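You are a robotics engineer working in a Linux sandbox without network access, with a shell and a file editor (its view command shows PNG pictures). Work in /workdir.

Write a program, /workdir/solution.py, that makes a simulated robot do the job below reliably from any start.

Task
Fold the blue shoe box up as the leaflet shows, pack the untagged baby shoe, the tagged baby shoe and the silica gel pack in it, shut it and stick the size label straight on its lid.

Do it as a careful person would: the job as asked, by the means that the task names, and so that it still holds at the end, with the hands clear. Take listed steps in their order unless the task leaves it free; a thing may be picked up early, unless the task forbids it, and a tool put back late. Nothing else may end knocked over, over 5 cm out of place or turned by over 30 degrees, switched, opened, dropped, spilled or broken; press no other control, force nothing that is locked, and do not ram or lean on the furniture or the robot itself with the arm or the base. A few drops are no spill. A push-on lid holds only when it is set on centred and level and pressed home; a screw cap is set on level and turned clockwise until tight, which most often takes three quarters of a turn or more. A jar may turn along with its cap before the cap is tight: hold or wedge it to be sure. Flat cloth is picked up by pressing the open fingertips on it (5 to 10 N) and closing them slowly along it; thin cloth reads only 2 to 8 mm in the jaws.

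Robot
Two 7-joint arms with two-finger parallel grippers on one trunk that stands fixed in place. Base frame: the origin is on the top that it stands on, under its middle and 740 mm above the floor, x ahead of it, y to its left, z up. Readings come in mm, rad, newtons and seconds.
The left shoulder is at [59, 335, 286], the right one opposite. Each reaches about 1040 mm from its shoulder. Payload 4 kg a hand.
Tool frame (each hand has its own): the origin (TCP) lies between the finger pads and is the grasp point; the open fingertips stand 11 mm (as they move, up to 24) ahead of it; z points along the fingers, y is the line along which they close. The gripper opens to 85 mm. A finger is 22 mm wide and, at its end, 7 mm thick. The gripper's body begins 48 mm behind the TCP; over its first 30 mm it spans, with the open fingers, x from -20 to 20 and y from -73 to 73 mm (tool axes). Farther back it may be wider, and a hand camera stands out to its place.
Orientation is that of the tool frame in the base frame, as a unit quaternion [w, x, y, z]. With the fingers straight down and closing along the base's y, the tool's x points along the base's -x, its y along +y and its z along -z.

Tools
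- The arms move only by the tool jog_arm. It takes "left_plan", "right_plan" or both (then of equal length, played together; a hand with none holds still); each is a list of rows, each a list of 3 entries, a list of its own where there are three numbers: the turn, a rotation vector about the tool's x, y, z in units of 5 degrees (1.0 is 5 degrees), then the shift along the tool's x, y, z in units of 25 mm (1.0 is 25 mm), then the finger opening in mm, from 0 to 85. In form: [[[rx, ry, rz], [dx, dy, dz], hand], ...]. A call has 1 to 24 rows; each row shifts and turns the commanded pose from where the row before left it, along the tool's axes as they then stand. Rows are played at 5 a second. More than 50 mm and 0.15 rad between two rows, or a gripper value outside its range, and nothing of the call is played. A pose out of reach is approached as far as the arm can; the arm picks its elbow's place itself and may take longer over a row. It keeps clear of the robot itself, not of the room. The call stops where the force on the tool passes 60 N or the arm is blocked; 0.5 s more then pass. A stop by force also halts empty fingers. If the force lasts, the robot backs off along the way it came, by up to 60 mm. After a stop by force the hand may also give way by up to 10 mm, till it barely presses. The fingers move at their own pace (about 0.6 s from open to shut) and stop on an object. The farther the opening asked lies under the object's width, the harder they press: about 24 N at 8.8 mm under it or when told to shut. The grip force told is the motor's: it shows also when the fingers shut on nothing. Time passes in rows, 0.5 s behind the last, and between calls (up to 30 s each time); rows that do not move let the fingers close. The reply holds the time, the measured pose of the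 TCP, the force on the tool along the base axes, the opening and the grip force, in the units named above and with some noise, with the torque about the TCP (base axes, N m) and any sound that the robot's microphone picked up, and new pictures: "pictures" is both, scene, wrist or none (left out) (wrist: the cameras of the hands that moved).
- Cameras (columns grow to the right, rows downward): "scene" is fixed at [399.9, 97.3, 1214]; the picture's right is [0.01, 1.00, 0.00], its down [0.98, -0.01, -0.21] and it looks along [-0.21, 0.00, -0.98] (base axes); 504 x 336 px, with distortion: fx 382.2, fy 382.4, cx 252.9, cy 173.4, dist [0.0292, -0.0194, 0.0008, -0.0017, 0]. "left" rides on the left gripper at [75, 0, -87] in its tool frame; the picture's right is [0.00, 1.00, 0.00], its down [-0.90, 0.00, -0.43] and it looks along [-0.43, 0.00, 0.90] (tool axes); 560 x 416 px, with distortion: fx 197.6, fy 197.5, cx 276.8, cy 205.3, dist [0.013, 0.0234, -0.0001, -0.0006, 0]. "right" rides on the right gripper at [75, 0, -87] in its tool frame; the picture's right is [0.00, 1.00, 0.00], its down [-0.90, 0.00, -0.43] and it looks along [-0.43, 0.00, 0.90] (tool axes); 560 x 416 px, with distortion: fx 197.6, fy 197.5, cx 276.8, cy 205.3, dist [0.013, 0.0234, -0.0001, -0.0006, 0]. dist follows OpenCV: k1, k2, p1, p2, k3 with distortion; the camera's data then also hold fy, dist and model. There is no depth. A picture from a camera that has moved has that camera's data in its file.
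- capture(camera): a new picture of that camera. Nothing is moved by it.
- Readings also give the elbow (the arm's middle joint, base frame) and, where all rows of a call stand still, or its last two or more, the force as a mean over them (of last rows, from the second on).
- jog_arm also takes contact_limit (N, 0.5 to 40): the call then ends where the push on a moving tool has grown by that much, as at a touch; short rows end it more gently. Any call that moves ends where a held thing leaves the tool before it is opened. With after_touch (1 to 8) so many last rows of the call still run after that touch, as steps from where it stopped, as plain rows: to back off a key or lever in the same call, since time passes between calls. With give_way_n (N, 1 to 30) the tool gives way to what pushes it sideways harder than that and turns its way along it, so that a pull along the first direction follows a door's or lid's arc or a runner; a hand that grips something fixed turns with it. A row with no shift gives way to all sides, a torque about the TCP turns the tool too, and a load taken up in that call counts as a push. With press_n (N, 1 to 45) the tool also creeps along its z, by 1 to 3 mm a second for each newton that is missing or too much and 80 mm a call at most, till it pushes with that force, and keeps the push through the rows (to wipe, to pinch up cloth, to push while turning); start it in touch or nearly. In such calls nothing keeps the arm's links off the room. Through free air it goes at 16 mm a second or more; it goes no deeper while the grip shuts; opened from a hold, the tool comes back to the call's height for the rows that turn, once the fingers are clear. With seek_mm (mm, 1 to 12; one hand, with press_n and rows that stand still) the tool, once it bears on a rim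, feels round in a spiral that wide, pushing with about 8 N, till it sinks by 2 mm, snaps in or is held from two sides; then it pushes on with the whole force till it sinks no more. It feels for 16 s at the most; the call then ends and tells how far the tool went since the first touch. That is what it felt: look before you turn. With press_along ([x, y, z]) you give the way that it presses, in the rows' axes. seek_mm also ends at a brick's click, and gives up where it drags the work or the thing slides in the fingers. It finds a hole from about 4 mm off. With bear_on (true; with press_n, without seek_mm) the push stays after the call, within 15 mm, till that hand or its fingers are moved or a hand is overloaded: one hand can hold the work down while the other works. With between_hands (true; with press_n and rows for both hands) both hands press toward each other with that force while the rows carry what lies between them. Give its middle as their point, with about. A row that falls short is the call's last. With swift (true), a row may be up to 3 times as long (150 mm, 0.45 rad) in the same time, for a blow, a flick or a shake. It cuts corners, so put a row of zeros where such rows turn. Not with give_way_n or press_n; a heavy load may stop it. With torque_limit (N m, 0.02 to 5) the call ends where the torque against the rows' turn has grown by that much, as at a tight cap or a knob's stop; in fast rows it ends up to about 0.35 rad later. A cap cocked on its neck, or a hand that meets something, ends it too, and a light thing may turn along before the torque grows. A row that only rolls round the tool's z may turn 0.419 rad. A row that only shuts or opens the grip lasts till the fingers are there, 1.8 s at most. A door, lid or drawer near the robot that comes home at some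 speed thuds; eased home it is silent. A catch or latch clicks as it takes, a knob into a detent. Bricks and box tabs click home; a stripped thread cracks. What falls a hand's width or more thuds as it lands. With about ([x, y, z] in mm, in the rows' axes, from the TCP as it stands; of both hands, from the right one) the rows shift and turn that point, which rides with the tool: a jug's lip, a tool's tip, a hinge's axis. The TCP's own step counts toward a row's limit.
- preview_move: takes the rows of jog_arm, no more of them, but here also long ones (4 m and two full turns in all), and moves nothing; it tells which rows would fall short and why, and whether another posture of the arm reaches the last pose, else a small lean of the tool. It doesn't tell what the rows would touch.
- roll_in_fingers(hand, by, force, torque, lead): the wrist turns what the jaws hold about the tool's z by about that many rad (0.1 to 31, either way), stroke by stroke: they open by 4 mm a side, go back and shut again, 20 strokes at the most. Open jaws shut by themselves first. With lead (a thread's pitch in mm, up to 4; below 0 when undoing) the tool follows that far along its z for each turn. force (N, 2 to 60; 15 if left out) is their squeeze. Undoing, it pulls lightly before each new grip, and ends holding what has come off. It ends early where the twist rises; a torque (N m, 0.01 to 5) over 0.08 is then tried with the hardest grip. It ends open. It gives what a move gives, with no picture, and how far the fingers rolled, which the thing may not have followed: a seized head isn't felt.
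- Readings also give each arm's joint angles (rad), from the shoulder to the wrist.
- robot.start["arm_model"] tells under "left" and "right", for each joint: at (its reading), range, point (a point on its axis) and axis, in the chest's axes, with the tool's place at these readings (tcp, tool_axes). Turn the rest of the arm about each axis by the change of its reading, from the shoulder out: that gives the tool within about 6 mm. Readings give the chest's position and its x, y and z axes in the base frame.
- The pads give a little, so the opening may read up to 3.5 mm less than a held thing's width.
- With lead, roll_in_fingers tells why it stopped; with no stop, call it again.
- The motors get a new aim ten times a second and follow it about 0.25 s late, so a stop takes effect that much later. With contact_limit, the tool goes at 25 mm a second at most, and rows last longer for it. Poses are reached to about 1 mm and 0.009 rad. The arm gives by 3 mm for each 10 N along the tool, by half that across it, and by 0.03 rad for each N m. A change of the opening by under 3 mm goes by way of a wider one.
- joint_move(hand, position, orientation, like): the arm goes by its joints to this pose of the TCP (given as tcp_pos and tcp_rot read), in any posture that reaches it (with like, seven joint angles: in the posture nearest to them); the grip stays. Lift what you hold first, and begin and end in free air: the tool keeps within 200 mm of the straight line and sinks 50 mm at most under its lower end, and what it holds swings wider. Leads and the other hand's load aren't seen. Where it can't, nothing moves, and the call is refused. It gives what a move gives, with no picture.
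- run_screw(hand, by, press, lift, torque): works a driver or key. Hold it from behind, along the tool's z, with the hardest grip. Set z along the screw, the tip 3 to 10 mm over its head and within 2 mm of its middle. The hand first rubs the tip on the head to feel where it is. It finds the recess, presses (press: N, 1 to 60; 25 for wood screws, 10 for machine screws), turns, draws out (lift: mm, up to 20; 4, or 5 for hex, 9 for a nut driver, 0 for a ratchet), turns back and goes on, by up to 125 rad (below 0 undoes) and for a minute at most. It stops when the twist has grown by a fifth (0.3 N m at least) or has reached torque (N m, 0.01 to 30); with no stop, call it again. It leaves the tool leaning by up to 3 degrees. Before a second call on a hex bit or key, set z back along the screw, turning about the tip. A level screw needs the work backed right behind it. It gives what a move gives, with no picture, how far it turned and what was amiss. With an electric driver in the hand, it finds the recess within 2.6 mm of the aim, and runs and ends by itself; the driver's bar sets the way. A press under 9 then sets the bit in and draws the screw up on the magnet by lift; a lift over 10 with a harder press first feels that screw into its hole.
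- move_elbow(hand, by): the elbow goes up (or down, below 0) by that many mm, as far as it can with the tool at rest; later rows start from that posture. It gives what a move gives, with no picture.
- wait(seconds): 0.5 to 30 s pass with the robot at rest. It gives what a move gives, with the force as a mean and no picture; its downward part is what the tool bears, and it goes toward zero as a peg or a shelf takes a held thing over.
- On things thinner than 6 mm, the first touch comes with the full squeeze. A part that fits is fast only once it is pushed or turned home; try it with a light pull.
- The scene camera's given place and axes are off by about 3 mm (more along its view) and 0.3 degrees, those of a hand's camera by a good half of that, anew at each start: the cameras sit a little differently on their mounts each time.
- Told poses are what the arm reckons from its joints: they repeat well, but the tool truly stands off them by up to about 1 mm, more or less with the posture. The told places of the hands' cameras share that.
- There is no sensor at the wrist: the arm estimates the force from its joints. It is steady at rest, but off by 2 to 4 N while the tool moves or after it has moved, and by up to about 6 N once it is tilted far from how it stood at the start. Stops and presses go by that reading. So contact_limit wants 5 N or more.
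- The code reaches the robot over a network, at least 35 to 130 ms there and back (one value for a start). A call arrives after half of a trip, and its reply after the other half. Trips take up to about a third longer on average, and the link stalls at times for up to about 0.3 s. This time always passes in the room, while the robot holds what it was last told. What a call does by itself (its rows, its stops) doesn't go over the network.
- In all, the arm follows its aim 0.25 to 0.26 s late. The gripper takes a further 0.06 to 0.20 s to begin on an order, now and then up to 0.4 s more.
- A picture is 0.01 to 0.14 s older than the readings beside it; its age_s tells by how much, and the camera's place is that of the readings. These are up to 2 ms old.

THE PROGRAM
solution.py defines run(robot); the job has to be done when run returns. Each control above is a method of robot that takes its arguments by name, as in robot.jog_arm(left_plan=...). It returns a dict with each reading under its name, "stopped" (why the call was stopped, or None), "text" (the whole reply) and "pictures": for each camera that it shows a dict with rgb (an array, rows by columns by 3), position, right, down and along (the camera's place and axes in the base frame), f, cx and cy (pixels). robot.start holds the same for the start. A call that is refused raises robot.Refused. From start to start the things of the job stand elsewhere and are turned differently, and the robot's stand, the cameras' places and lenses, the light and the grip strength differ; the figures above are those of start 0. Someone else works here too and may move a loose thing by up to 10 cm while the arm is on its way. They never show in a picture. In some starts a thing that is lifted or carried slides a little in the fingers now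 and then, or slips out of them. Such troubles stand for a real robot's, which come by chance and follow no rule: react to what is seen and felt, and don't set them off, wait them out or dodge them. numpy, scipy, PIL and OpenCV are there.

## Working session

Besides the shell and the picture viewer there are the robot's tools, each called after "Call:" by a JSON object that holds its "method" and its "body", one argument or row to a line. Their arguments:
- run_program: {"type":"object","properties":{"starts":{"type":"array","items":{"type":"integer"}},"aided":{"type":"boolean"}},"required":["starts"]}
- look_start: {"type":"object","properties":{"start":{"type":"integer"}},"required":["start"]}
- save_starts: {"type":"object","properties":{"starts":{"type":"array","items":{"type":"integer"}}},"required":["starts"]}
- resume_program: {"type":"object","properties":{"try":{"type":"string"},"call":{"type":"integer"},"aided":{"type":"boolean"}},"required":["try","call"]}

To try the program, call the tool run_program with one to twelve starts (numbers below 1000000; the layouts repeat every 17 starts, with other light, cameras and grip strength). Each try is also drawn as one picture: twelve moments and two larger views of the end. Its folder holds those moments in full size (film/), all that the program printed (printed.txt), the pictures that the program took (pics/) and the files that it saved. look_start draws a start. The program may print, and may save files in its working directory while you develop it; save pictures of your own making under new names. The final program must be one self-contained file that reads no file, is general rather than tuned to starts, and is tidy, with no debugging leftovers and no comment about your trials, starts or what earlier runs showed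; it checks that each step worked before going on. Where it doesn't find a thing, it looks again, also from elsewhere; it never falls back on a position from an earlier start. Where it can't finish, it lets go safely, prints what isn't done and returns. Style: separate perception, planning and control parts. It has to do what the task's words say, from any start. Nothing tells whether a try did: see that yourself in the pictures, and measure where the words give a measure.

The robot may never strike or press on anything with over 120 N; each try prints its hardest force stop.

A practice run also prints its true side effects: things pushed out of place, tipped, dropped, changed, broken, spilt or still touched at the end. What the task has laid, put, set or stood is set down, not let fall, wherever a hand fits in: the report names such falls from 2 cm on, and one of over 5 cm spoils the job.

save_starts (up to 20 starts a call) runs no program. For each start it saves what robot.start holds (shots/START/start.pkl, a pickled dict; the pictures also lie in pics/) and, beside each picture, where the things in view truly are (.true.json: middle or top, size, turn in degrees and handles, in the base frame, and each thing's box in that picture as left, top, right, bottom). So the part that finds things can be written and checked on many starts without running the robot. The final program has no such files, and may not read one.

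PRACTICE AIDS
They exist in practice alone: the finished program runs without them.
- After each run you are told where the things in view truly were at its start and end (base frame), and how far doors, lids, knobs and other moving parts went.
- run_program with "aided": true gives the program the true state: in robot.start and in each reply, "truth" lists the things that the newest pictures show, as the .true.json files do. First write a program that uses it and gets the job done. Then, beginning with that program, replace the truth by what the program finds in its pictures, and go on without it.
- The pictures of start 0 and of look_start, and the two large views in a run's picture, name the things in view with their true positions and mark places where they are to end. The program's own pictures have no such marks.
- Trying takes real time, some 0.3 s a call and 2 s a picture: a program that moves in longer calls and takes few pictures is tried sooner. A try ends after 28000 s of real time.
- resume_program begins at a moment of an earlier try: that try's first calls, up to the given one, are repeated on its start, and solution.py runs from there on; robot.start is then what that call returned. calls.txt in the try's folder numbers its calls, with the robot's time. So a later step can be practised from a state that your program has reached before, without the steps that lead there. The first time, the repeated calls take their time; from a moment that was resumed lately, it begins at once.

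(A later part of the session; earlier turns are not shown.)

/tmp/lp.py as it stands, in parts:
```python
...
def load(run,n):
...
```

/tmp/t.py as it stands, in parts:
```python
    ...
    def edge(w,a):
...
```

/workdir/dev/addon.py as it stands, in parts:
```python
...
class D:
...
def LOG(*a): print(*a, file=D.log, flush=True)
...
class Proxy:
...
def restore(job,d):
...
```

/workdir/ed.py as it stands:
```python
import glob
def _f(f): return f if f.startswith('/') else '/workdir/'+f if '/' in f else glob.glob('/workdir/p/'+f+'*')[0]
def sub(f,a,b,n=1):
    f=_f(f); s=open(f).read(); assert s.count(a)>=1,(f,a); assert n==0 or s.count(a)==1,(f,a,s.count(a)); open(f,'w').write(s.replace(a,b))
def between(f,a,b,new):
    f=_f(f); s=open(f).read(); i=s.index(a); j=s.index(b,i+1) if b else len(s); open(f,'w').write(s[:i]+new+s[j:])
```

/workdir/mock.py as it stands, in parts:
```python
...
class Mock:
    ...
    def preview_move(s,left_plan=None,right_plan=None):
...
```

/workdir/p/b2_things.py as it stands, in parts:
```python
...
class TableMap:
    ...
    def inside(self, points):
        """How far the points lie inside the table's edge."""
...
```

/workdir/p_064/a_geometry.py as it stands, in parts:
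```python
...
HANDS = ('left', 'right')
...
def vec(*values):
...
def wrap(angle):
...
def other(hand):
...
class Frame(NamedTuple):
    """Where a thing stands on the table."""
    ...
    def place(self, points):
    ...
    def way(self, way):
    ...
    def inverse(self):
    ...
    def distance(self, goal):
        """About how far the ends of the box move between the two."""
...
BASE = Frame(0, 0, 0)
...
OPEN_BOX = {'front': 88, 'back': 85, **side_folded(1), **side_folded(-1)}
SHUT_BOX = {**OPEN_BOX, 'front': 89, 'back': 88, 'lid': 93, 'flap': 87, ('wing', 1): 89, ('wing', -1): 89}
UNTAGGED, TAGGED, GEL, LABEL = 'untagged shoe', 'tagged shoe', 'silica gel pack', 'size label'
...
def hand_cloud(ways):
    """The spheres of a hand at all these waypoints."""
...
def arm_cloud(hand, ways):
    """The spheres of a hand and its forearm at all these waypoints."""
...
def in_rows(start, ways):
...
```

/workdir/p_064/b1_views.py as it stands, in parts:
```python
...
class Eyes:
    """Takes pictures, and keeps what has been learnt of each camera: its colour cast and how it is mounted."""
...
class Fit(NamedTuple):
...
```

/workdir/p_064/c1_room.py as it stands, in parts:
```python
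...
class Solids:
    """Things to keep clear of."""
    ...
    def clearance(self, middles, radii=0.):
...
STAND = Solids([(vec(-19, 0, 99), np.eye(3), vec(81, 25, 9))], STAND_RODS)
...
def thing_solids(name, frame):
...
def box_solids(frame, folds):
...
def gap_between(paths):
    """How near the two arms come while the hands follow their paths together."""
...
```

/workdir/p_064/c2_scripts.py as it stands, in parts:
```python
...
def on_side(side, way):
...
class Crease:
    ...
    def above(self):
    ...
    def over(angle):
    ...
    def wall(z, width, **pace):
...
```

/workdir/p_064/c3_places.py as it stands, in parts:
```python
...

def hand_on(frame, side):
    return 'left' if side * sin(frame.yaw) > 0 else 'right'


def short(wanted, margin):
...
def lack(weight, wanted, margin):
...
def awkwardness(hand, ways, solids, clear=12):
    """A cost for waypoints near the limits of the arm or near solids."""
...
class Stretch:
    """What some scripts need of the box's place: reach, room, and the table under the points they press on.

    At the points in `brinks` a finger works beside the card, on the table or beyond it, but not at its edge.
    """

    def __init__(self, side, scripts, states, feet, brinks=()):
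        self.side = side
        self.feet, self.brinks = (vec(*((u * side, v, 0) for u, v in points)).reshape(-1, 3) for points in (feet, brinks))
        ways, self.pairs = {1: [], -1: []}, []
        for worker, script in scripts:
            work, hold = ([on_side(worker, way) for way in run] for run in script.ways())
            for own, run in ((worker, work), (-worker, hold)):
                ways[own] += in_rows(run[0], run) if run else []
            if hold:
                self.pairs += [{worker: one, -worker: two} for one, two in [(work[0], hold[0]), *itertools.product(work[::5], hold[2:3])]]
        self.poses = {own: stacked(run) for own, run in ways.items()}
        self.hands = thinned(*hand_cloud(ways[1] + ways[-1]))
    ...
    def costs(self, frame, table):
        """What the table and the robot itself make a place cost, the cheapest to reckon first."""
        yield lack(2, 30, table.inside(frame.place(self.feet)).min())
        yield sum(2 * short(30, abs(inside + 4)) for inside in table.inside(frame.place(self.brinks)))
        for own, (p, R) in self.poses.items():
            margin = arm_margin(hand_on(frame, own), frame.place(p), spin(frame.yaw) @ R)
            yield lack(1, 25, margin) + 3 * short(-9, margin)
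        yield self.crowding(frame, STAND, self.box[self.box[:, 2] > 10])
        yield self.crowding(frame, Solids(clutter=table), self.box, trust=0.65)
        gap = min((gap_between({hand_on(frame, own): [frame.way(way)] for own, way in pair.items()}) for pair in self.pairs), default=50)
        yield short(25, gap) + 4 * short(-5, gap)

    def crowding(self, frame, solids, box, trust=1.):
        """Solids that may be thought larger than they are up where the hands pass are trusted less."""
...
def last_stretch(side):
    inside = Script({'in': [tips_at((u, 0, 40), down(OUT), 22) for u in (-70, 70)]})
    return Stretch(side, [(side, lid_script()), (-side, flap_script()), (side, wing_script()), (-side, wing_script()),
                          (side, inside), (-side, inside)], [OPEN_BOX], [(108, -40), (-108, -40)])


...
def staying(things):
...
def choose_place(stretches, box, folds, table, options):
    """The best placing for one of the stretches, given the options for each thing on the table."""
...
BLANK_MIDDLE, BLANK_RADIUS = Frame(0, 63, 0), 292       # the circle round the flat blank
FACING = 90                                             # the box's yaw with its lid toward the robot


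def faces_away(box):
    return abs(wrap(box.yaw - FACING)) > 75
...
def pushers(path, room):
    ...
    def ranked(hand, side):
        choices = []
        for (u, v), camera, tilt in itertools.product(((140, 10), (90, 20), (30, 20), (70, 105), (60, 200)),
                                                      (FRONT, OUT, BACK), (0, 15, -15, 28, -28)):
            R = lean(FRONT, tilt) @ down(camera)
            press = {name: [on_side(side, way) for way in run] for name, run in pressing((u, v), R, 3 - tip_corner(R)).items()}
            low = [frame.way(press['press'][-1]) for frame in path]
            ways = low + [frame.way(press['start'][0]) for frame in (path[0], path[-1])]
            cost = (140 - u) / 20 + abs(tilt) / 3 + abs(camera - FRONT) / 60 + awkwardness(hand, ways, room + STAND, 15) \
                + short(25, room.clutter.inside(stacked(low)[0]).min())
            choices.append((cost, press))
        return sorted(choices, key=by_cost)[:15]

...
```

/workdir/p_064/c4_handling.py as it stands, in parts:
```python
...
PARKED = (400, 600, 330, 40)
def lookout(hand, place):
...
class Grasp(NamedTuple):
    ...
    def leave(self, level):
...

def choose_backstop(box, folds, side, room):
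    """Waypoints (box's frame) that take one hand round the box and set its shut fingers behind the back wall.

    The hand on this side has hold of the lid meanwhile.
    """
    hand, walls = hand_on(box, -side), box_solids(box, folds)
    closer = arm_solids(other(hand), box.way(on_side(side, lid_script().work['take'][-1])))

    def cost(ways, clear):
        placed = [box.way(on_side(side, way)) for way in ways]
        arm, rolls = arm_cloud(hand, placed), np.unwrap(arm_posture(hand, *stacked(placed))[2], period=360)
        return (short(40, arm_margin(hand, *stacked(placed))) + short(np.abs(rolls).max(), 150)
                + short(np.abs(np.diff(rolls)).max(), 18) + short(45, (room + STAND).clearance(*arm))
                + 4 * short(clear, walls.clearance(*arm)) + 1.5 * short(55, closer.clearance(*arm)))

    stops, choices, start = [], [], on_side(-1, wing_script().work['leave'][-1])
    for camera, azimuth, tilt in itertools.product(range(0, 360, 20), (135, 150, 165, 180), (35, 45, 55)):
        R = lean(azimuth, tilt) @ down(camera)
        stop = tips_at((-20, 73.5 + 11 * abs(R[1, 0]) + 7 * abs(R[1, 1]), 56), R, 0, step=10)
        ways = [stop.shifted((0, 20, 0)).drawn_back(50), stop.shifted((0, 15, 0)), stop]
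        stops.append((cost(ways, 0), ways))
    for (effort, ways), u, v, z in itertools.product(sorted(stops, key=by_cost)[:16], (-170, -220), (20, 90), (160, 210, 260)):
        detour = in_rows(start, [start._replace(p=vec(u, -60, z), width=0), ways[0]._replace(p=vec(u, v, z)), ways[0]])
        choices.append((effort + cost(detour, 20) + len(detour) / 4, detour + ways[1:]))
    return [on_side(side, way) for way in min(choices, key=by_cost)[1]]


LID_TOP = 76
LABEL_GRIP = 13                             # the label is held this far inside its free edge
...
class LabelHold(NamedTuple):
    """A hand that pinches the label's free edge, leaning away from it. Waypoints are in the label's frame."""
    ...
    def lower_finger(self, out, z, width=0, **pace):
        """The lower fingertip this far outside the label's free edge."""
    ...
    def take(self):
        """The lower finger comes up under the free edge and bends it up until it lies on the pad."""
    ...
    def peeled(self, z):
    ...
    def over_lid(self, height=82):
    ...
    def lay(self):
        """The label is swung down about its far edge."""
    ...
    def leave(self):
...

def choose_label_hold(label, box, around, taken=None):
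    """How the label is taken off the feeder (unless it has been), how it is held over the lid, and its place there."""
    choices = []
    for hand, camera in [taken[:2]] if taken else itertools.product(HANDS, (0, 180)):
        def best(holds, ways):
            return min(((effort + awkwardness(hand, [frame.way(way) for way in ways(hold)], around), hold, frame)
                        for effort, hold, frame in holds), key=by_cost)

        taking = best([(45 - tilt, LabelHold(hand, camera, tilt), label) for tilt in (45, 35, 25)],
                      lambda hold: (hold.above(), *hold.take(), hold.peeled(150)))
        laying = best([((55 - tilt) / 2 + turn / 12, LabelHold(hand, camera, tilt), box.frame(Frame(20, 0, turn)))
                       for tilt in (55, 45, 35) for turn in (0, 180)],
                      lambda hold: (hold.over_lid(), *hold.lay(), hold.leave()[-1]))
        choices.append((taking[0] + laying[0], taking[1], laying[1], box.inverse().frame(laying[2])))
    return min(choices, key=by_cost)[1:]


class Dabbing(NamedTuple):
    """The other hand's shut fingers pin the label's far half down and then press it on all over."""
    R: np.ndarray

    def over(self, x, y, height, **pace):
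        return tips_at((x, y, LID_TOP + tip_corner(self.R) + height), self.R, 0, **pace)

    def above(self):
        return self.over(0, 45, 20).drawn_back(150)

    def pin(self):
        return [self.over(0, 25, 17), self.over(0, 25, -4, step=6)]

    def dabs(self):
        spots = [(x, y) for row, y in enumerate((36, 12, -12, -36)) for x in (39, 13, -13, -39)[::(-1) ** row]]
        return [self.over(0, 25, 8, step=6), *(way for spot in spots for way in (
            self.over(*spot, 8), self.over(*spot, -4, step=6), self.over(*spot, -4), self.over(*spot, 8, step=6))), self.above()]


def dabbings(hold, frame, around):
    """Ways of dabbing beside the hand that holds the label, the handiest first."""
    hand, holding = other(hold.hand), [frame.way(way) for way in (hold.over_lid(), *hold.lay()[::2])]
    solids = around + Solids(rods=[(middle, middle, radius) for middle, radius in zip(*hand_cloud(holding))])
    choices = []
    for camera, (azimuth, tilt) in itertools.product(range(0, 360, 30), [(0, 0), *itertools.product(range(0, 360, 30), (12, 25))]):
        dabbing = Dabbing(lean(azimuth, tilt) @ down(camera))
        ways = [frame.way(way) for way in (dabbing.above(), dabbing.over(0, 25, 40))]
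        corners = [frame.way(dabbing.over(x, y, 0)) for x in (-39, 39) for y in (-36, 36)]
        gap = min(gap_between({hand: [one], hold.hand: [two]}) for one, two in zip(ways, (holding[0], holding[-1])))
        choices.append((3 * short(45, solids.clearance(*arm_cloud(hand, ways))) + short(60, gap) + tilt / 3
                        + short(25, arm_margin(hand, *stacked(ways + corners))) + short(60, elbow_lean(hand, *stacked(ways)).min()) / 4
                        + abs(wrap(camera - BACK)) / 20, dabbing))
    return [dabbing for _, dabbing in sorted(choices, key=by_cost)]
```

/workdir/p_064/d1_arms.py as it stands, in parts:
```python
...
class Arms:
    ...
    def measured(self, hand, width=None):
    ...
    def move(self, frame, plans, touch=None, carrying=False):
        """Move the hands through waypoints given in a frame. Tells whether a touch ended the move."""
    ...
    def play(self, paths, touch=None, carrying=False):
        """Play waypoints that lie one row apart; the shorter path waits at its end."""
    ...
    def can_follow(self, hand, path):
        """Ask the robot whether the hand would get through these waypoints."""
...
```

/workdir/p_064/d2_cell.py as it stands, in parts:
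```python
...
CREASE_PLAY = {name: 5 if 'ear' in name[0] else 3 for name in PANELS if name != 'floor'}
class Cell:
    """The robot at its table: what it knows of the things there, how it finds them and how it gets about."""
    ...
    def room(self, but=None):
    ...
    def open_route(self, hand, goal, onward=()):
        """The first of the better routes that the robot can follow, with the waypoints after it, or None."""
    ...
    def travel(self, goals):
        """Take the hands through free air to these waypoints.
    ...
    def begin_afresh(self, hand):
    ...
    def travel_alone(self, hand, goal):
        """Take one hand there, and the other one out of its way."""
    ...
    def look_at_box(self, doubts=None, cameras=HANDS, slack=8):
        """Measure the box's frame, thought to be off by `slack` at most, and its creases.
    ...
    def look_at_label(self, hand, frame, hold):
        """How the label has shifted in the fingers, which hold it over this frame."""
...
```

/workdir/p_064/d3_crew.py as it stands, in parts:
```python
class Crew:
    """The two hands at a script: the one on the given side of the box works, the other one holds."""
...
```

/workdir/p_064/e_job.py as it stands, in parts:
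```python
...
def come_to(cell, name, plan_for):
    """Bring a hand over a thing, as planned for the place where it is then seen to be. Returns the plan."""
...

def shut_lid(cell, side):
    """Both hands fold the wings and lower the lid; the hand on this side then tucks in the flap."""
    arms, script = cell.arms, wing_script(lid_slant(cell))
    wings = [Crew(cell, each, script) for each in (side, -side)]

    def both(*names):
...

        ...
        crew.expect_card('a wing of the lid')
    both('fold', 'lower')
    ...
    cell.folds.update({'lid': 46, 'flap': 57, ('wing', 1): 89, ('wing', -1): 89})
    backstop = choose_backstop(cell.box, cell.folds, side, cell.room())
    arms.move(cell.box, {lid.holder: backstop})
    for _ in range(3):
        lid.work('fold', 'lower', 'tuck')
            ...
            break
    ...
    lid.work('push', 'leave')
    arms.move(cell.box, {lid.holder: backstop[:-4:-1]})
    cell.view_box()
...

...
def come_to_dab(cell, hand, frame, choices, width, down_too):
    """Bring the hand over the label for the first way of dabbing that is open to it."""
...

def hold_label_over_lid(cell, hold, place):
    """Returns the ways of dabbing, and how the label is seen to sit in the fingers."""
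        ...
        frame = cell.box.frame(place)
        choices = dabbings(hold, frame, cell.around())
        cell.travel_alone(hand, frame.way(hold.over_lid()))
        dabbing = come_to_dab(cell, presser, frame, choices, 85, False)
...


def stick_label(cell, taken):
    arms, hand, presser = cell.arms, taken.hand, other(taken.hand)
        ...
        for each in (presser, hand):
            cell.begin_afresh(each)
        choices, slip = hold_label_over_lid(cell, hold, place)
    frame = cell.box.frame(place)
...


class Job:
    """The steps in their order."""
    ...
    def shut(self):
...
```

```bash
cd /workdir; python - <<'E'
from ed import *
sub('c3','''    At the points in `brinks` a finger works beside the card, on the table or beyond it, but not at its edge.
    """

    def __init__(self, side, scripts, states, feet, brinks=()):
        self.side = side
''','''    At the points in `brinks` a finger works beside the card, on the table or beyond it, but not at its edge.
    `skew` is the cost of each degree by which the box does not face the robot.
    """

    def __init__(self, side, scripts, states, feet, brinks=(), skew=0.):
        self.side, self.skew = side, skew
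''')
sub('c3','''        yield lack(2, 30, table.inside(frame.place(self.feet)).min())
''','''        yield self.skew * short(abs(wrap(frame.yaw - FACING)), 10)
        yield lack(2, 30, table.inside(frame.place(self.feet)).min())
''')
sub('c3','[OPEN_BOX], [(108, -40), (-108, -40)])','[OPEN_BOX], [(108, -40), (-108, -40)], skew=0.7)')
sub('c3','''FACING = 90                                             # the box's yaw with its lid toward the robot
''','')
sub('c3','''def hand_on(frame, side):''','''FACING = 90                                 # the box's yaw with its lid toward the robot


def hand_on(frame, side):''')
sub('c4','''def choose_backstop(box, folds, side, room):
    """Waypoints (box's frame) that take one hand round the box and set its shut fingers behind the back wall.

    The hand on this side has hold of the lid meanwhile.
    """''','''def backstops(box, folds, side, room):
    """Ways to set one hand's shut fingers behind the back wall while the hand on this side has hold of the lid.

    Each is a detour round the box and the last waypoints before the wall. The handiest comes first.
    """''')
between('c4','''    for (effort, ways), u, v, z in itertools.product(sorted(stops''','LID_TOP = 76','''    for effort, ways in sorted(stops, key=by_cost)[:16]:
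        detours = [in_rows(start, [start._replace(p=vec(u, -60, z), width=0), ways[0]._replace(p=vec(u, v, z)), ways[0]])
                   for u, v, z in itertools.product((-170, -220), (20, 90), (160, 210, 260))]
        choices.append(min(((effort + cost(detour, 20) + len(detour) / 4, detour, ways) for detour in detours), key=by_cost))
    return [[[box.way(on_side(side, way)) for way in run] for run in runs] for _, *runs in sorted(choices, key=by_cost)]


''')
sub('e_job','''def shut_lid(cell, side):''','''def set_backstop(cell, hand, side):
    """Set the hand's fingers behind the box, against which the lid is then pushed. Returns the way back from there."""
    arms, choices = cell.arms, backstops(cell.box, cell.folds, side, cell.room())
    for detour, ways in choices[:4]:
        path = in_rows(arms.told[hand], detour + ways[1:])
        if arms.can_follow(hand, path):
            arms.play({hand: path})
            return ways[::-1]
    cell.begin_afresh(hand)
    for _, ways in choices:
        onward = in_rows(ways[0], ways[1:])
        path = cell.open_route(hand, ways[0], onward)
        if path:
            arms.play({hand: path + onward})
            return ways[::-1]
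    return [arms.told[hand]]


def shut_lid(cell, side):''')
sub('e_job','''    backstop = choose_backstop(cell.box, cell.folds, side, cell.room())
    arms.move(cell.box, {lid.holder: backstop})
''','''    way_back = set_backstop(cell, lid.holder, side)
''')
sub('e_job','arms.move(cell.box, {lid.holder: backstop[:-4:-1]})','arms.move(BASE, {lid.holder: way_back})')
between('c4','def choose_label_hold','class Dabbing','''def choose_label_hold(label, box, around, taken=None):
    """How the label is taken off the feeder (unless it has been), how it is held over the lid, and its place there."""
    def ranked(holds, ways):
        return sorted(((effort + awkwardness(hold.hand, [frame.way(way) for way in ways(hold)], around), hold, frame)
                       for effort, hold, frame in holds), key=by_cost)

    choices = []
    for hand, camera in [taken[:2]] if taken else itertools.product(HANDS, (0, 180)):
        taking = ranked([(45 - tilt, LabelHold(hand, camera, tilt), label) for tilt in (45, 35, 25)],
                        lambda hold: (hold.above(), *hold.take(), hold.peeled(150)))[0]
        layings = ranked([((55 - tilt) / 2 + turn / 12, LabelHold(hand, camera, tilt), box.frame(Frame(20, 0, turn)))
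                          for tilt in (55, 45, 35) for turn in (0, 180)],
                         lambda hold: (hold.over_lid(), *hold.lay(), hold.leave()[-1]))
        for cost, hold, frame in layings[:3 if taken else 1]:
            cost += taking[0] + (dabbings(hold, frame, around)[0][0] / 2 if taken else 0)
            choices.append((cost, taking[1], hold, box.inverse().frame(frame)))
    return min(choices, key=by_cost)[1:]


''')
sub('c4','''    """Ways of dabbing beside the hand that holds the label, the handiest first."""''','''    """Ways of dabbing beside the hand that holds the label, with their costs, the handiest first."""''')
sub('c4','''    return [dabbing for _, dabbing in sorted(choices, key=by_cost)]''','''    return sorted(choices, key=by_cost)''')
sub('e_job','''        choices = dabbings(hold, frame, cell.around())
''','''        choices = [dabbing for _, dabbing in dabbings(hold, frame, cell.around())]
''')
E
python build.py; cat > /tmp/lb.py <<'E'
import sys; sys.path.insert(0,"/workdir"); sys.path.insert(0,'/tmp')
from lp import *
D.log=sys.stdout
for box in (Frame(310,250,50),Frame(295,125,80),Frame(295,-125,100),Frame(310,-250,130)):
    around=STAND+box_solids(box,SHUT_BOX)
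    choose_label_hold(Frame(286,624,101),box,around,LabelHold('left',0,45))
for run,n in (('064_start31',4),('064_start48',4),('064_start18',5),('064_start40',5),('064_start66',5)):
    box,folds,things,T=load(run,n); print(run,things[LABEL])
    s,path,_=choose_place([last_stretch(s) for s in (1,-1)],box,OPEN_BOX,T,staying(things)); P=path[-1]
    print(np.round(list(s.costs(P,T))),{k[:5]:round(min(999,s.crowding(P,thing_solids(k,f),s.box))) for k,f in things.items()})
E
python /tmp/lb.py
```

```text
2845 lines
  PLAN choose_label_hold (('left', 0, 45), ('left', 0, 45), 0) 3s
  PLAN choose_label_hold (('left', 0, 45), ('left', 0, 45), 0) 3s
  PLAN choose_label_hold (('left', 0, 45), ('left', 0, 45), 0) 3s
  PLAN choose_label_hold (('left', 0, 45), ('left', 0, 55), 0) 3s
064_start31 Frame(x=np.float64(205.86142146623567), y=np.float64(-90.71505258781994), yaw=np.float64(-125.5838155497313))
  PLAN choose_place (1, array([280., 100.,  80.])) 5s
[ 0.  0.  0. 45. 22.  0.  0.  0.] {'untag': 0, 'tagge': 0, 'silic': 0, 'size ': 0}
064_start48 Frame(x=np.float64(206.81748766338922), y=np.float64(-89.88177622328917), yaw=np.float64(-125.40928543470716))
  PLAN choose_place (1, array([280., 100.,  80.])) 4s
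[ 0.  0.  0. 45. 22.  0.  0.  0.] {'untag': 0, 'tagge': 0, 'silic': 0, 'size ': 0}
064_start18 Frame(x=np.float64(184.26102296920405), y=np.float64(-49.10890206728339), yaw=np.float64(109.77783454040377))
  PLAN choose_place (-1, array([ 310., -250.,  130.])) 3s
[21.  0.  0. 28. 23.  0.  0.  0.] {'untag': 0, 'tagge': 0, 'silic': 0, 'size ': 0}
064_start40 Frame(x=np.float64(285.8630710871575), y=np.float64(624.1765200095759), yaw=np.float64(100.85322868774671))
  PLAN choose_place (1, array([295., 125.,  80.])) 2s
[ 0.  0.  0. 39. 16.  0.  0.  0.] {'untag': 0, 'tagge': 0, 'silic': 0, 'size ': 0}
064_start66 Frame(x=np.float64(138.5226617641624), y=np.float64(117.74331939250213), yaw=np.float64(81.54929813366476))
  PLAN choose_place (-1, array([ 295., -125.,  100.])) 2s
[ 0.  0.  0. 16. 39.  0.  0.  0.] {'untag': 0, 'tagge': 0, 'silic': 0, 'size ': 0}
```

```bash
cd /workdir; cat > /tmp/lb.py <<'E'
import sys; sys.path.insert(0,"/workdir"); sys.path.insert(0,'/tmp')
from lp import *
for box in (Frame(310,250,50),Frame(295,125,80),Frame(295,-125,100),Frame(310,-250,130)):
    around=STAND+box_solids(box,SHUT_BOX); print(box)
    for tilt in (55,45,35):
        hold=LabelHold('left',0,tilt); frame=box.frame(Frame(20,0,0))
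        a=awkwardness('left',[frame.way(w) for w in (hold.over_lid(),*hold.lay(),hold.leave()[-1])],around)
        holding=[frame.way(way) for way in (hold.over_lid(), *hold.lay()[::2])]
        solids = around + Solids(rods=[(middle, middle, radius) for middle, radius in zip(*hand_cloud(holding))])
        out=[]
        for c,d in dabbings(hold,frame,around)[:3]:
            ways = [frame.way(way) for way in (d.above(), d.over(0, 25, 40))]
            gap = [round(gap_between({'right': [one], 'left': [two]})) for one, two in zip(ways, (holding[0], holding[-1]))]
            out.append((round(c),gap,round(solids.clearance(*arm_cloud('right', ways)))))
        print('  ',tilt,'awk %.0f'%a,out)
E
python /tmp/lb.py
```

```text
Frame(x=310, y=250, yaw=50)
   55 awk 58 [(190, [-34, -43], 19), (195, [-50, -42], 19), (200, [-34, -43], 16)]
   45 awk 19 [(222, [-41, -27], 7), (232, [-7, -14], -5), (233, [-14, -27], 0)]
   35 awk 14 [(238, [16, 18], -17), (240, [1, -12], -8), (244, [-16, -12], -7)]
Frame(x=295, y=125, yaw=80)
   55 awk 77 [(79, [62, 53], 24), (84, [65, 52], 23), (85, [88, 51], 22)]
   45 awk 24 [(109, [74, 46], 16), (113, [74, 45], 16), (116, [62, 46], 14)]
   35 awk 14 [(152, [78, 47], 1), (154, [95, 45], 1), (155, [62, 45], 1)]
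Frame(x=295, y=-125, yaw=100)
   55 awk 63 [(85, [93, 51], 22), (90, [93, 50], 22), (90, [93, 50], 21)]
   45 awk 20 [(120, [78, 45], 13), (123, [78, 44], 13), (132, [78, 43], 10)]
   35 awk 14 [(154, [57, 45], 1), (178, [111, 47], 1), (181, [109, 45], 1)]
Frame(x=310, y=-250, yaw=130)
   55 awk 24 [(96, [97, 49], 19), (99, [98, 48], 19), (104, [96, 49], 17)]
   45 awk 19 [(142, [85, 39], 7), (172, [85, 33], 0), (173, [86, 39], -2)]
   35 awk 22 [(192, [72, 35], -8), (194, [73, 34], -8), (214, [95, 45], 1)]
```

```bash
cd /workdir; python - <<'E'
from ed import *
old=open('p_064/c4_handling.py').read()
between('c4','def choose_label_hold','class Dabbing',old[old.index('def choose_label_hold'):old.index('class Dabbing')])
sub('c4','with their costs, the handiest first','the handiest first')
sub('c4','''    return sorted(choices, key=by_cost)''','''    return [dabbing for _, dabbing in sorted(choices, key=by_cost)]''')
between('e_job','def hold_label_over_lid','def stick_label','''def hold_label_over_lid(cell, hold, place, presser_first=False):
    """Returns the ways of dabbing, and how the label is seen to sit in the fingers."""
    hand, presser = hold.hand, other(hold.hand)
    for _ in range(3):
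        frame = cell.box.frame(place)
        choices = dabbings(hold, frame, cell.around())
        if presser_first:
            dabbing = come_to_dab(cell, presser, frame, choices, 85, False)
            cell.travel({hand: frame.way(hold.over_lid())})
        else:
            cell.travel_alone(hand, frame.way(hold.over_lid()))
            dabbing = come_to_dab(cell, presser, frame, choices, 85, False)
        cell.look_at_box(cameras=[presser, 'scene'])
        if frame.distance(cell.box.frame(place)) < 15:
            break
    return [dabbing, *choices], cell.look_at_label(hand, frame, hold)


''')
sub('e_job','''            cell.begin_afresh(each)
        choices, slip = hold_label_over_lid(cell, hold, place)''','''            cell.begin_afresh(each)
        choices, slip = hold_label_over_lid(cell, hold, place, presser_first=True)''')
E
diff p/c4_handling.py p_064/c4_handling.py | head -50
cat > dev/x_dry.py <<'E'

# dry run in the air: shut and label steps at a made-up box frame
def run(robot):
    D.log=open('log.txt','w'); robot=Proxy(robot); job=Job(robot); c=D.cell=job.cell
    restore(job,pickle.loads(zlib.decompress(base64.b64decode(STATE)))); D.n=0
    c.arms.told={h:c.arms.measured(h,85.) for h in HANDS}
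    Cell.look_at_box=lambda s,d=None,**k:{k:90 for k in CREASE_PLAY}; Crew.expect_card=lambda *a,**k:0; Cell.look_at_label=lambda *a:BASE
    Eyes.view=lambda *a:None; globals()['fit']=lambda v,m,f,**k:Fit(f,{},1,100)
    Crew.work=(lambda old:lambda s,*n,**k:old(s,*n,**k))(Crew.work)
    try:
        c.travel({h:lookout(h,PARKED) for h in HANDS})
        job.shut()
        hold=come_to(c,LABEL,lambda f:choose_label_hold(f,c.box,c.around(LABEL))[0]) if 0 else choose_label_hold(c.things[LABEL],c.box,c.around(LABEL))[0]
        c.travel_alone(hold.hand,c.things[LABEL].way(hold.above()))
        c.arms.move(c.things[LABEL],{hold.hand:[hold.lower_finger(-20,185)]}); c.loads[hold.hand]=hold.load()
        stick_label(c,hold); LOG('== END')
    except Exception: LOG(traceback.format_exc())
E
python build.py --run 064_start18 --first 9 --extra dev/x_dry.py
```

```text
190,191c190,191
< def backstops(box, folds, side, room):
<     """Ways to set one hand's shut fingers behind the back wall while the hand on this side has hold of the lid.
---
> def choose_backstop(box, folds, side, room):
>     """Waypoints (box's frame) that take one hand round the box and set its shut fingers behind the back wall.
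193c193
<     Each is a detour round the box and the last waypoints before the wall. The handiest comes first.
---
>     The hand on this side has hold of the lid meanwhile.
211,215c211,214
<     for effort, ways in sorted(stops, key=by_cost)[:16]:
<         detours = [in_rows(start, [start._replace(p=vec(u, -60, z), width=0), ways[0]._replace(p=vec(u, v, z)), ways[0]])
<                    for u, v, z in itertools.product((-170, -220), (20, 90), (160, 210, 260))]
<         choices.append(min(((effort + cost(detour, 20) + len(detour) / 4, detour, ways) for detour in detours), key=by_cost))
<     return [[[box.way(on_side(side, way)) for way in run] for run in runs] for _, *runs in sorted(choices, key=by_cost)]
---
>     for (effort, ways), u, v, z in itertools.product(sorted(stops, key=by_cost)[:16], (-170, -220), (20, 90), (160, 210, 260)):
>         detour = in_rows(start, [start._replace(p=vec(u, -60, z), width=0), ways[0]._replace(p=vec(u, v, z)), ways[0]])
>         choices.append((effort + cost(detour, 20) + len(detour) / 4, detour + ways[1:]))
>     return [on_side(side, way) for way in min(choices, key=by_cost)[1]]
resume 064_start18 call 220
2864 lines
```

Call:
{"method": "run_program", "body": {
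  "starts": [18],
  "aided": true
}}

```text
start 18: the program ran to its end; ended at 66 s after 20 calls; force stops 0; side effects: none; picture: runs/065_start18/film.png
truly, at the start (base frame, mm): blue shoe box middle [480.0, -92.0, 2.0], turned 144.0 degrees; untagged baby shoe middle [803.0, -417.0, 31.0], turned -26.0 degrees; blue shoe box inside top [478.0, -95.0, 3.0], turned 144.0 degrees; tagged baby shoe middle [653.0, -372.0, 31.0], turned 136.0 degrees; silica gel pack middle [444.0, -440.0, 13.0], turned -110.0 degrees; size label middle [184.0, -48.0, 75.0], turned 110.0 degrees; blue shoe box right front ear middle [432.0, 71.0, 2.0], turned to -0.0 degrees (shut 90.0, open 0.0); blue shoe box front wall middle [542.0, -8.0, 2.0], turned to 0.0 degrees (shut 90.0, open 0.0); blue shoe box right outer wall middle [362.0, -6.0, 2.0], turned to -0.0 degrees (shut 90.0, open 0.0); blue shoe box right wall top middle [329.0, 18.0, 2.0], turned to 0.0 degrees (shut 90.0, open 0.0); blue shoe box right inner wall middle [297.0, 42.0, 2.0], turned to 0.0 degrees (shut 90.0, open 0.0); leaflet middle [233.0, -605.0, 133.0], turned 145.0 degrees; blue shoe box right back ear middle [311.0, -95.0, 2.0], turned to 0.0 degrees (shut 90.0, open 0.0); blue shoe box back wall middle [419.0, -176.0, 2.0], turned to -0.0 degrees (shut 90.0, open 0.0); blue shoe box left front ear middle [650.0, -89.0, 2.0], turned to -0.0 degrees (shut 90.0, open 0.0); baby shoe tag middle [635.0, -391.0, 52.0], turned to 0.0 degrees (shut -10.0, open 30.0)
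truly, at the end (base frame, mm): blue shoe box middle [480.0, -92.0, 2.0], turned 144.0 degrees; untagged baby shoe middle [803.0, -417.0, 31.0], turned -26.0 degrees; blue shoe box inside top [478.0, -95.0, 3.0], turned 144.0 degrees; tagged baby shoe middle [653.0, -372.0, 31.0], turned 136.0 degrees; silica gel pack middle [444.0, -440.0, 13.0], turned -110.0 degrees; size label middle [184.0, -48.0, 75.0], turned 110.0 degrees; blue shoe box lid middle [358.0, -259.0, 2.0], turned to -0.0 degrees (shut 90.0, open 0.0); label feeder middle [150.0, -61.0, 38.0], turned 110.0 degrees; blue shoe box tuck flap middle [300.0, -338.0, 2.0], turned to -0.0 degrees (shut 90.0, open 0.0); blue shoe box right lid wing middle [257.0, -185.0, 2.0], turned to 0.0 degrees (shut 90.0, open 0.0); blue shoe box back wall middle [419.0, -176.0, 2.0], turned to -0.0 degrees (shut 90.0, open 0.0); blue shoe box left lid wing middle [459.0, -333.0, 2.0], turned to 0.0 degrees (shut 90.0, open 0.0); blue shoe box right back ear middle [311.0, -95.0, 2.0], turned to 0.0 degrees (shut 90.0, open 0.0); blue shoe box left back ear middle [529.0, -255.0, 2.0], turned to 0.0 degrees (shut 90.0, open 0.0); blue shoe box right inner wall middle [297.0, 42.0, 2.0], turned to 0.0 degrees (shut 90.0, open 0.0); blue shoe box right wall top middle [329.0, 18.0, 2.0], turned to 0.0 degrees (shut 90.0, open 0.0)
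truly, parts that move: blue shoe box right front ear turns from 90 (shut) to 0 (open) degrees: -0 at the start, -0 to -0 on the way, -0 at the end; blue shoe box front wall turns from 90 (shut) to 0 (open) degrees: 0 at the start, 0 to 0 on the way, 0 at the end; blue shoe box right outer wall turns from 90 (shut) to 0 (open) degrees: -0 at the start, -0 to -0 on the way, -0 at the end; blue shoe box right wall top turns from 90 (shut) to 0 (open) degrees: 0 at the start, 0 to 0 on the way, 0 at the end; blue shoe box right inner wall turns from 90 (shut) to 0 (open) degrees: 0 at the start, 0 to 0 on the way, 0 at the end; blue shoe box right back ear turns from 90 (shut) to 0 (open) degrees: 0 at the start, 0 to 0 on the way, 0 at the end; blue shoe box back wall turns from 90 (shut) to 0 (open) degrees: -0 at the start, -0 to -0 on the way, -0 at the end; blue shoe box left front ear turns from 90 (shut) to 0 (open) degrees: -0 at the start, -0 to -0 on the way, -0 at the end
```

```bash
cd /workdir; cut -c1-230 runs/065_start18/log.txt
```

```text
 2 t7 run> 29 l [400. 600. 330.] r-15 j0.6/0.9 el88 r [ 400. -600.  330.] r-0 j0.0/0.1 el3
 5 t17 fold_flap> 36 l [ 148. -200.  321.] r-95 j-0.2/-0.2 el26
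 7 t21 fold_flap> 16 r [ 411. -301.  142.] r12 j-0.2/-0.3 el46
 8 t24 fold_flap 7 r e[-0.1  1.   0.8] F[ 1. -3.  2.] w0.0 r9
 9 t27 fold_flap 8 l e[-0.6  0.3  0.1] F[-1.  0. -0.] w0.0 r-89
 11 t36 fold_flap 32 l e[ 0.3  0.2 -0.8] F[-2. -2. -0.] w30.0 r-96
 12 t38 fold_flap 5 r e[-0.3  0.8  0.5] F[ 0. -2.  2.] w22.8 r11
  TIGHT shut_lid travel left reach 48 at 0/14 [ 227. -143.  316.] [303. -18.  96.] roll 179 at 4
 13 t43 shut_lid> 14 r [ 363. -447.  235.] r-13 j-0.0/0.0 el1 l [ 125. -161.  235.] r12 j0.8/1.3 el180
 14 t46 shut_lid 8 r e[0.6 0.8 1. ] F[-1. -0. -2.] w0.0 r-12 l e[-0.5  0.  -0.9] F[-2.  1. -0.] w0.0 r13
  TIGHT shut_lid  left reach 136 at 13/23 [ 239. -192.  176.] [576.  62.  86.] roll 173 at 4
 15 t52 shut_lid 23 r e[-0.1  0.5  0.4] F[ 2. -0.  3.] w0.0 r8 l e[-0.1  0.2 -0.7] F[-1. -1.  0.] w0.0 r-144
 16 t54 shut_lid 8 r e[-0.  -0.3  0.9] F[1. 1. 2.] w20.0 r18
 17 t58 shut_lid 20 r e[0.2 0.4 0.3] F[ 1. -2. -1.] w84.8 r-25
 18 t61 shut_lid 7 l e[-0.1 -0.3 -1.5] F[-1.  1.  0.] w20.0 r-137
   ? 19 left hand would fall short: row 10, 11, 12, 13, 14, 15 (row 10: joint 5, 7 at its end (1 is at the shoulder); short by 1.0 mm and 0.07 rad; another posture of the arm rea
   ! 20 ['left hand out of reach, approached as far as the arm can: row 19 (row 19: joint 5, 7 at its end (1 is at the shoulder); short by 1.0 mm and 0.07 rad)']
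 20 t66 set_backstop 29 l e[0. 0. 0.] F[-1. -1.  0.] w0.0 r-176
Traceback (most recent call last):
  File "solution.py", line 2858, in run
    job.shut()
    ~~~~~~~~^^
  File "solution.py", line 2682, in shut
    shut_lid(self.cell, self.lid_side)
    ~~~~~~~~^^^^^^^^^^^^^^^^^^^^^^^^^^
  File "solution.py", line 2541, in shut_lid
    way_back = set_backstop(cell, lid.holder, side)
  File "solution.py", line 2509, in set_backstop
    arms.play({hand: path})
    ~~~~~~~~~^^^^^^^^^^^^^^
  File "solution.py", line 2742, in <lambda>
    old=getattr(cls,name); setattr(cls,name,lambda self,*a,**k:f(old,self,*a,**k))
                                                               ~^^^^^^^^^^^^^^^^^
  File "solution.py", line 2751, in _
    try: return old(s,paths,*a,**k)
                ~~~^^^^^^^^^^^^^^^^
  File "solution.py", line 1822, in play
    raise OutOfReach(hand)
<run_path>.OutOfReach: a pose was out of reach of the left hand
```

```bash
cd /workdir; grep -H "   ? " runs/06[234]*/log.txt | grep -v 064_start40 | cut -c6-200 | head -30; grep -c . runs/065_start18/calls.txt
```

```text
063_start18/log.txt:   ? 237 left hand would fall short: row 11, 12, 13, 14, 15, 16 (row 11: the arm would meet the other arm; short by 46.0 mm and 0.209 rad; no clear posture reaches the last po
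063_start18/log.txt:   ? 238 left hand would fall short: row 11, 12, 13, 14, 15, 16 (row 11: the arm would meet the other arm; short by 46.0 mm and 0.209 rad; no clear posture reaches the last po
063_start18/log.txt:   ? 239 left hand would fall short: row 11, 12, 13, 14, 15, 16, 17 (row 11: the arm would meet the other arm; short by 23.0 mm and 0.105 rad; no clear posture reaches the las
063_start18/log.txt:   ? 240 left hand would fall short: row 9, 10, 11, 12, 13, 14, 15, 16 (row 9: the arm would meet the other arm; short by 41.0 mm and 0.157 rad; no clear posture reaches the l
063_start18/log.txt:   ? 241 left hand would fall short: row 12, 13, 14, 15, 16, 17, 18, 19 (row 12: the arm would meet the other arm; short by 11.0 mm and 0.052 rad; no clear posture reaches the
063_start18/log.txt:   ? 242 left hand would fall short: row 10, 11, 12, 13, 14, 15, 16, 17 (row 10: the arm would meet the other arm; short by 61.0 mm and 0.244 rad; no clear posture reaches the
063_start18/log.txt:   ? 243 left hand would fall short: row 12, 13, 14, 15, 16, 17, 18, 19 (row 12: the arm would meet the other arm; short by 56.0 mm and 0.227 rad; no clear posture reaches the
063_start18/log.txt:   ? 247 left hand would fall short: row 1, 2, 3, 4, 5, 6, 7, 8, 9, 10, 11, 12 (row 1: the arm would meet the other arm; short by 14.0 mm and 0.052 rad; no clear posture reach
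063_start18/log.txt:   ? 248 left hand would fall short: row 1, 2, 3, 4, 5, 6, 7, 8, 9, 10, 11, 12 (row 1: the arm would meet the other arm; short by 14.0 mm and 0.052 rad; no clear posture reach
063_start18/log.txt:   ? 249 left hand would fall short: row 11, 12 (row 11: the arm would meet the other arm; short by 32.0 mm and 0.087 rad; no clear posture reaches the last pose from here)
063_start18/log.txt:   ? 250 left hand would fall short: row 11, 12, 13 (row 11: the arm would meet the other arm; short by 18.0 mm and 0.052 rad; no clear posture reaches the last pose from here
063_start18/log.txt:   ? 251 left hand would fall short: row 2, 3, 4, 5, 6, 7, 8, 9, 10, 11, 12, 13, 14 (row 2: the arm would meet the other arm; short by 31.0 mm and 0.122 rad; no clear posture 
063_start18/log.txt:   ? 252 left hand would fall short: row 2, 3, 13, 14, 15 (row 2: the arm would meet the other arm; short by 39.0 mm and 0.0 rad; no clear posture reaches the last pose from h
063_start18/log.txt:   ? 253 left hand would fall short: row 2, 3, 4, 5, 6, 7, 8, 9, 10, 11, 12, 13, 14, 15, 16, 17, 18 (row 2: the arm would meet the other arm; short by 39.0 mm and 0.0 rad; no 
063_start18/log.txt:   ? 265 left hand would fall short: row 11, 15, 16 (row 11: the arm would meet the other arm; short by 25.0 mm and 0.105 rad; no clear posture reaches the last pose from here
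063_start18/log.txt:   ? 266 left hand would fall short: row 11, 15, 16 (row 11: the arm would meet the other arm; short by 25.0 mm and 0.105 rad; no clear posture reaches the last pose from here
063_start18/log.txt:   ? 267 left hand would fall short: row 11, 12, 13, 14, 15, 16, 17 (row 11: the arm would meet the other arm; short by 15.0 mm and 0.07 rad; no clear posture reaches the last
063_start18/log.txt:   ? 268 left hand would fall short: row 9, 10, 11, 12, 13, 14, 15, 16 (row 9: the arm would meet the other arm; short by 38.0 mm and 0.14 rad; no clear posture reaches the la
063_start18/log.txt:   ? 269 left hand would fall short: row 12, 13, 14, 15, 16, 17, 18, 19 (row 12: the arm would meet the other arm; short by 11.0 mm and 0.052 rad; no clear posture reaches the
063_start18/log.txt:   ? 270 left hand would fall short: row 10, 11, 12, 13, 14, 15, 16, 17 (row 10: the arm would meet the other arm; short by 58.0 mm and 0.227 rad; no clear posture reaches the
063_start18/log.txt:   ? 271 left hand would fall short: row 12, 13, 14, 15, 16, 17, 18, 19 (row 12: the arm would meet the other arm; short by 58.0 mm and 0.227 rad; no clear posture reaches the
063_start18/log.txt:   ? 280 left hand would fall short: row 1, 2, 3 (row 1: the arm would meet the other arm; short by 31.0 mm and 0.122 rad; no clear posture reaches the last pose from here; it
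063_start18/log.txt:   ? 281 left hand would fall short: row 1, 2, 3 (row 1: the arm would meet the other arm; short by 31.0 mm and 0.122 rad; no clear posture reaches the last pose from here; it
063_start18/log.txt:   ? 282 left hand would fall short: row 4, 5 (row 4: the arm would meet the other arm; short by 9.0 mm and 0.017 rad; no clear posture reaches the last pose from here; it doe
063_start18/log.txt:   ? 283 left hand would fall short: row 1, 2, 3, 4, 5 (row 1: the arm would meet the other arm; short by 38.0 mm and 0.0 rad; no clear posture reaches the last pose from here
063_start18/log.txt:   ? 284 left hand would fall short: row 1, 5, 6 (row 1: the arm would meet the other arm; short by 38.0 mm and 0.0 rad; no clear posture reaches the last pose from here; it d
063_start18/log.txt:   ? 285 left hand would fall short: row 1, 2, 3, 4, 5, 6, 7, 8, 9 (row 1: the arm would meet the other arm; short by 39.0 mm and 0.0 rad; no clear posture reaches the last po
063_start18/log.txt:   ? 286 left hand would fall short: row 1, 2, 3, 7, 8 (row 1: the arm would meet the other arm; short by 39.0 mm and 0.0 rad; no clear posture reaches the last pose from here
063_start18/log.txt:   ? 299 left hand would fall short: row 15, 16 (row 15: the arm would meet the other arm; short by 16.0 mm and 0.07 rad; no clear posture reaches the last pose from here; it 
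063_start18/log.txt:   ? 300 left hand would fall short: row 15, 16 (row 15: the arm would meet the other arm; short by 16.0 mm and 0.07 rad; no clear posture reaches the last pose from here; it 
20
```

```bash
cd /workdir; python - <<'E'
from ed import *
between('d1','''        try:
            text = self.robot.preview_move''','''    def _rows''','''        try:
            return 'fall short' not in self.robot.preview_move(**{hand + '_plan': rows})['text']
        except self.robot.Refused:
            return False

''')
E
sed -n '/def can_follow/,/def _rows/p' p/d1_arms.py; python build.py --run 064_start18 --first 9 --extra dev/x_dry.py
```

```text
    def can_follow(self, hand, path):
        """Ask the robot whether the hand would get through these waypoints."""
        rows = self._rows(hand, path[::-math.ceil(len(path) / 24)][::-1])
        try:
            return 'fall short' not in self.robot.preview_move(**{hand + '_plan': rows})['text']
        except self.robot.Refused:
            return False

    def _rows(self, hand, path):
resume 064_start18 call 220
2863 lines
```

Call:
{"method": "run_program", "body": {
  "starts": [18],
  "aided": true
}}

```text
start 18: the program ran to its end; ended at 161 s after 51 calls; force stops 0; side effects: none; picture: runs/066_start18/film.png
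truly, at the start (base frame, mm): blue shoe box middle [480.0, -92.0, 2.0], turned 144.0 degrees; untagged baby shoe middle [803.0, -417.0, 31.0], turned -26.0 degrees; blue shoe box inside top [478.0, -95.0, 3.0], turned 144.0 degrees; tagged baby shoe middle [653.0, -372.0, 31.0], turned 136.0 degrees; silica gel pack middle [444.0, -440.0, 13.0], turned -110.0 degrees; size label middle [184.0, -48.0, 75.0], turned 110.0 degrees; blue shoe box right front ear middle [432.0, 71.0, 2.0], turned to -0.0 degrees (shut 90.0, open 0.0); blue shoe box front wall middle [542.0, -8.0, 2.0], turned to 0.0 degrees (shut 90.0, open 0.0); blue shoe box right outer wall middle [362.0, -6.0, 2.0], turned to -0.0 degrees (shut 90.0, open 0.0); blue shoe box right wall top middle [329.0, 18.0, 2.0], turned to 0.0 degrees (shut 90.0, open 0.0); blue shoe box right inner wall middle [297.0, 42.0, 2.0], turned to 0.0 degrees (shut 90.0, open 0.0); leaflet middle [233.0, -605.0, 133.0], turned 145.0 degrees; blue shoe box right back ear middle [311.0, -95.0, 2.0], turned to 0.0 degrees (shut 90.0, open 0.0); blue shoe box back wall middle [419.0, -176.0, 2.0], turned to -0.0 degrees (shut 90.0, open 0.0); blue shoe box left front ear middle [650.0, -89.0, 2.0], turned to -0.0 degrees (shut 90.0, open 0.0); baby shoe tag middle [635.0, -391.0, 52.0], turned to 0.0 degrees (shut -10.0, open 30.0)
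truly, at the end (base frame, mm): blue shoe box middle [480.0, -92.0, 2.0], turned 144.0 degrees; untagged baby shoe middle [803.0, -417.0, 31.0], turned -26.0 degrees; blue shoe box inside top [478.0, -95.0, 3.0], turned 144.0 degrees; tagged baby shoe middle [653.0, -372.0, 31.0], turned 136.0 degrees; silica gel pack middle [444.0, -440.0, 13.0], turned -110.0 degrees; size label middle [184.0, -48.0, 75.0], turned 110.0 degrees; label feeder middle [150.0, -61.0, 38.0], turned 110.0 degrees; blue shoe box left lid wing middle [459.0, -333.0, 2.0], turned to 0.0 degrees (shut 90.0, open 0.0); blue shoe box right back ear middle [311.0, -95.0, 2.0], turned to 0.0 degrees (shut 90.0, open 0.0); blue shoe box right lid wing middle [257.0, -185.0, 2.0], turned to 0.0 degrees (shut 90.0, open 0.0); blue shoe box lid middle [358.0, -259.0, 2.0], turned to -0.0 degrees (shut 90.0, open 0.0); blue shoe box left back ear middle [529.0, -255.0, 2.0], turned to 0.0 degrees (shut 90.0, open 0.0); blue shoe box tuck flap middle [300.0, -338.0, 2.0], turned to -0.0 degrees (shut 90.0, open 0.0); baby shoe tag middle [635.0, -391.0, 52.0], turned to 0.0 degrees (shut -10.0, open 30.0); blue shoe box right wall top middle [329.0, 18.0, 2.0], turned to 0.0 degrees (shut 90.0, open 0.0); blue shoe box right inner wall middle [297.0, 42.0, 2.0], turned to 0.0 degrees (shut 90.0, open 0.0)
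truly, parts that move: blue shoe box right front ear turns from 90 (shut) to 0 (open) degrees: -0 at the start, -0 to -0 on the way, -0 at the end; blue shoe box front wall turns from 90 (shut) to 0 (open) degrees: 0 at the start, 0 to 0 on the way, 0 at the end; blue shoe box right outer wall turns from 90 (shut) to 0 (open) degrees: -0 at the start, -0 to -0 on the way, -0 at the end; blue shoe box right wall top turns from 90 (shut) to 0 (open) degrees: 0 at the start, 0 to 0 on the way, 0 at the end; blue shoe box right inner wall turns from 90 (shut) to 0 (open) degrees: 0 at the start, 0 to 0 on the way, 0 at the end; blue shoe box right back ear turns from 90 (shut) to 0 (open) degrees: 0 at the start, 0 to 0 on the way, 0 at the end; blue shoe box back wall turns from 90 (shut) to 0 (open) degrees: -0 at the start, -0 to -0 on the way, -0 at the end; blue shoe box left front ear turns from 90 (shut) to 0 (open) degrees: -0 at the start, -0 to -0 on the way, -0 at the end
```

```bash
cd /workdir; sed -n '/^ 18 /,$p' runs/066_start18/log.txt | cut -c1-230
```

```text
 18 t60 shut_lid 7 l e[-0.3 -0.  -0.8] F[-2. -0.  0.] w20.0 r-137
   ? 19 left hand would fall short: row 10, 11, 12, 13, 14, 15 (row 10: joint 5, 7 at its end (1 is at the shoulder); short by 1.0 mm and 0.07 rad; another posture of the arm rea
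 21 t67 set_backstop 18 l e[-0.4  0.3 -1. ] F[-2.  0. -0.] w0.0 r-91
 23 t74 shut_lid 27 r e[-0.4  0.4  0.6] F[ 1. -2.  2.] w85.2 r-77
 24 t79 shut_lid 22 r e[-0.1  0.1  1.2] F[ 1. -2. -2.] w85.2 r8
 25 t80 shut_lid 4 l e[-0.6 -0.2 -0.7] F[-2. -0. -0.] w0.0 r-92
 26 t84 view_box> 14 l [ 231. -106.  241.] r-84 j-0.6/-1.0 el154 r [ 436. -352.  241.] r-1 j-0.2/-0.2 el21
 28 t86 shut_lid> 6 r [ 345. -219.  171.] r10 j-0.4/-0.5 el36
 29 t90 shut_lid 18 r e[0.  0.1 0.8] F[-1. -2. -2.] w85.2 r10
 30 t93 view_box> 6 l [ 231. -106.  241.] r-45 j-0.5/-0.8 el120 r [ 436. -352.  241.] r0 j-0.2/-0.2 el19
  PLAN choose_label_hold (('left', 0, 45), ('left', 0, 55), np.float64(0.0)) 0s
 32 t101 run> 33 l [275. -17. 163.] r124 j0.0/0.0 el3 r [ 400. -600.  330.] r-0 j0.0/0.0 el2
 33 t102 run 2 l e[ 0.5  0.4 -1.1] F[-0. -0. -1.] w0.0 r129
  PLAN choose_label_hold (('left', 0, 45), ('left', 0, 55), np.float64(0.0)) 0s
 34 t105 hold_label_over_lid> 5 l [ 329. -207.  172.] r144 j-0.0/-0.0 el8 r [ 400. -600.  330.] r-0 j0.0/0.0 el2
 36 t109 hold_label_over_lid> 17 r [ 310. -318.  257.] r-116 j0.2/0.3 el18
 38 t115 stick_label 25 l e[-0.1  0.3 -0.9] F[-2. -0. -0.] w0.0 r138
 40 t117 stick_label> 1 r [ 310. -318.  257.] r-116 j0.2/0.3 el18
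 41 t120 stick_label 11 r e[0.4 0.8 0.7] F[-0. -1.  0.] w0.0 r-109
 43 t126 stick_label 25 l e[ 0.7 -0.2 -0.8] F[-1. -0. -0.] w8.1 r141
 45 t132 stick_label> 19 l [400. 600. 330.] r-1 j0.1/0.1 el10
 50 t156 stick_label 103 r e[-0.3  1.   0.7] F[ 1. -2. -0.] w0.0 r-116
 51 t161 view_box> 19 l [ 231. -106.  241.] r-4 j-0.4/-0.7 el93 r [ 436. -352.  241.] r-127 j0.2/0.3 el20
== END
```

```bash
cd /workdir; python build.py && timeout 500 python mtest.py 1 14 2>&1 | grep -v click | cut -c1-200; cp -r p p_067
```

```text
2846 lines
end
1 robot 525s calls 215 cpu 32s
  TIGHT shut_lid  left reach 135 at 13/23 [ 238. -194.  176.] [577.  62.  87.] roll 173 at 4
end
14 robot 590s calls 240 cpu 52s
  TIGHT lift_edge  right reach 101 at 6/7 [300.  15.  73.] [ 356.   12. -172.] roll 172 at 6
  TIGHT shut_lid  left reach -12 at 3/8 [228. 272. 171.] [243.  39.  38.] roll 41 at 0
  TIGHT shut_lid  left reach -3 at 4/8 [371. 180. 130.] [616. 111.   6.] roll 6 at 4
```

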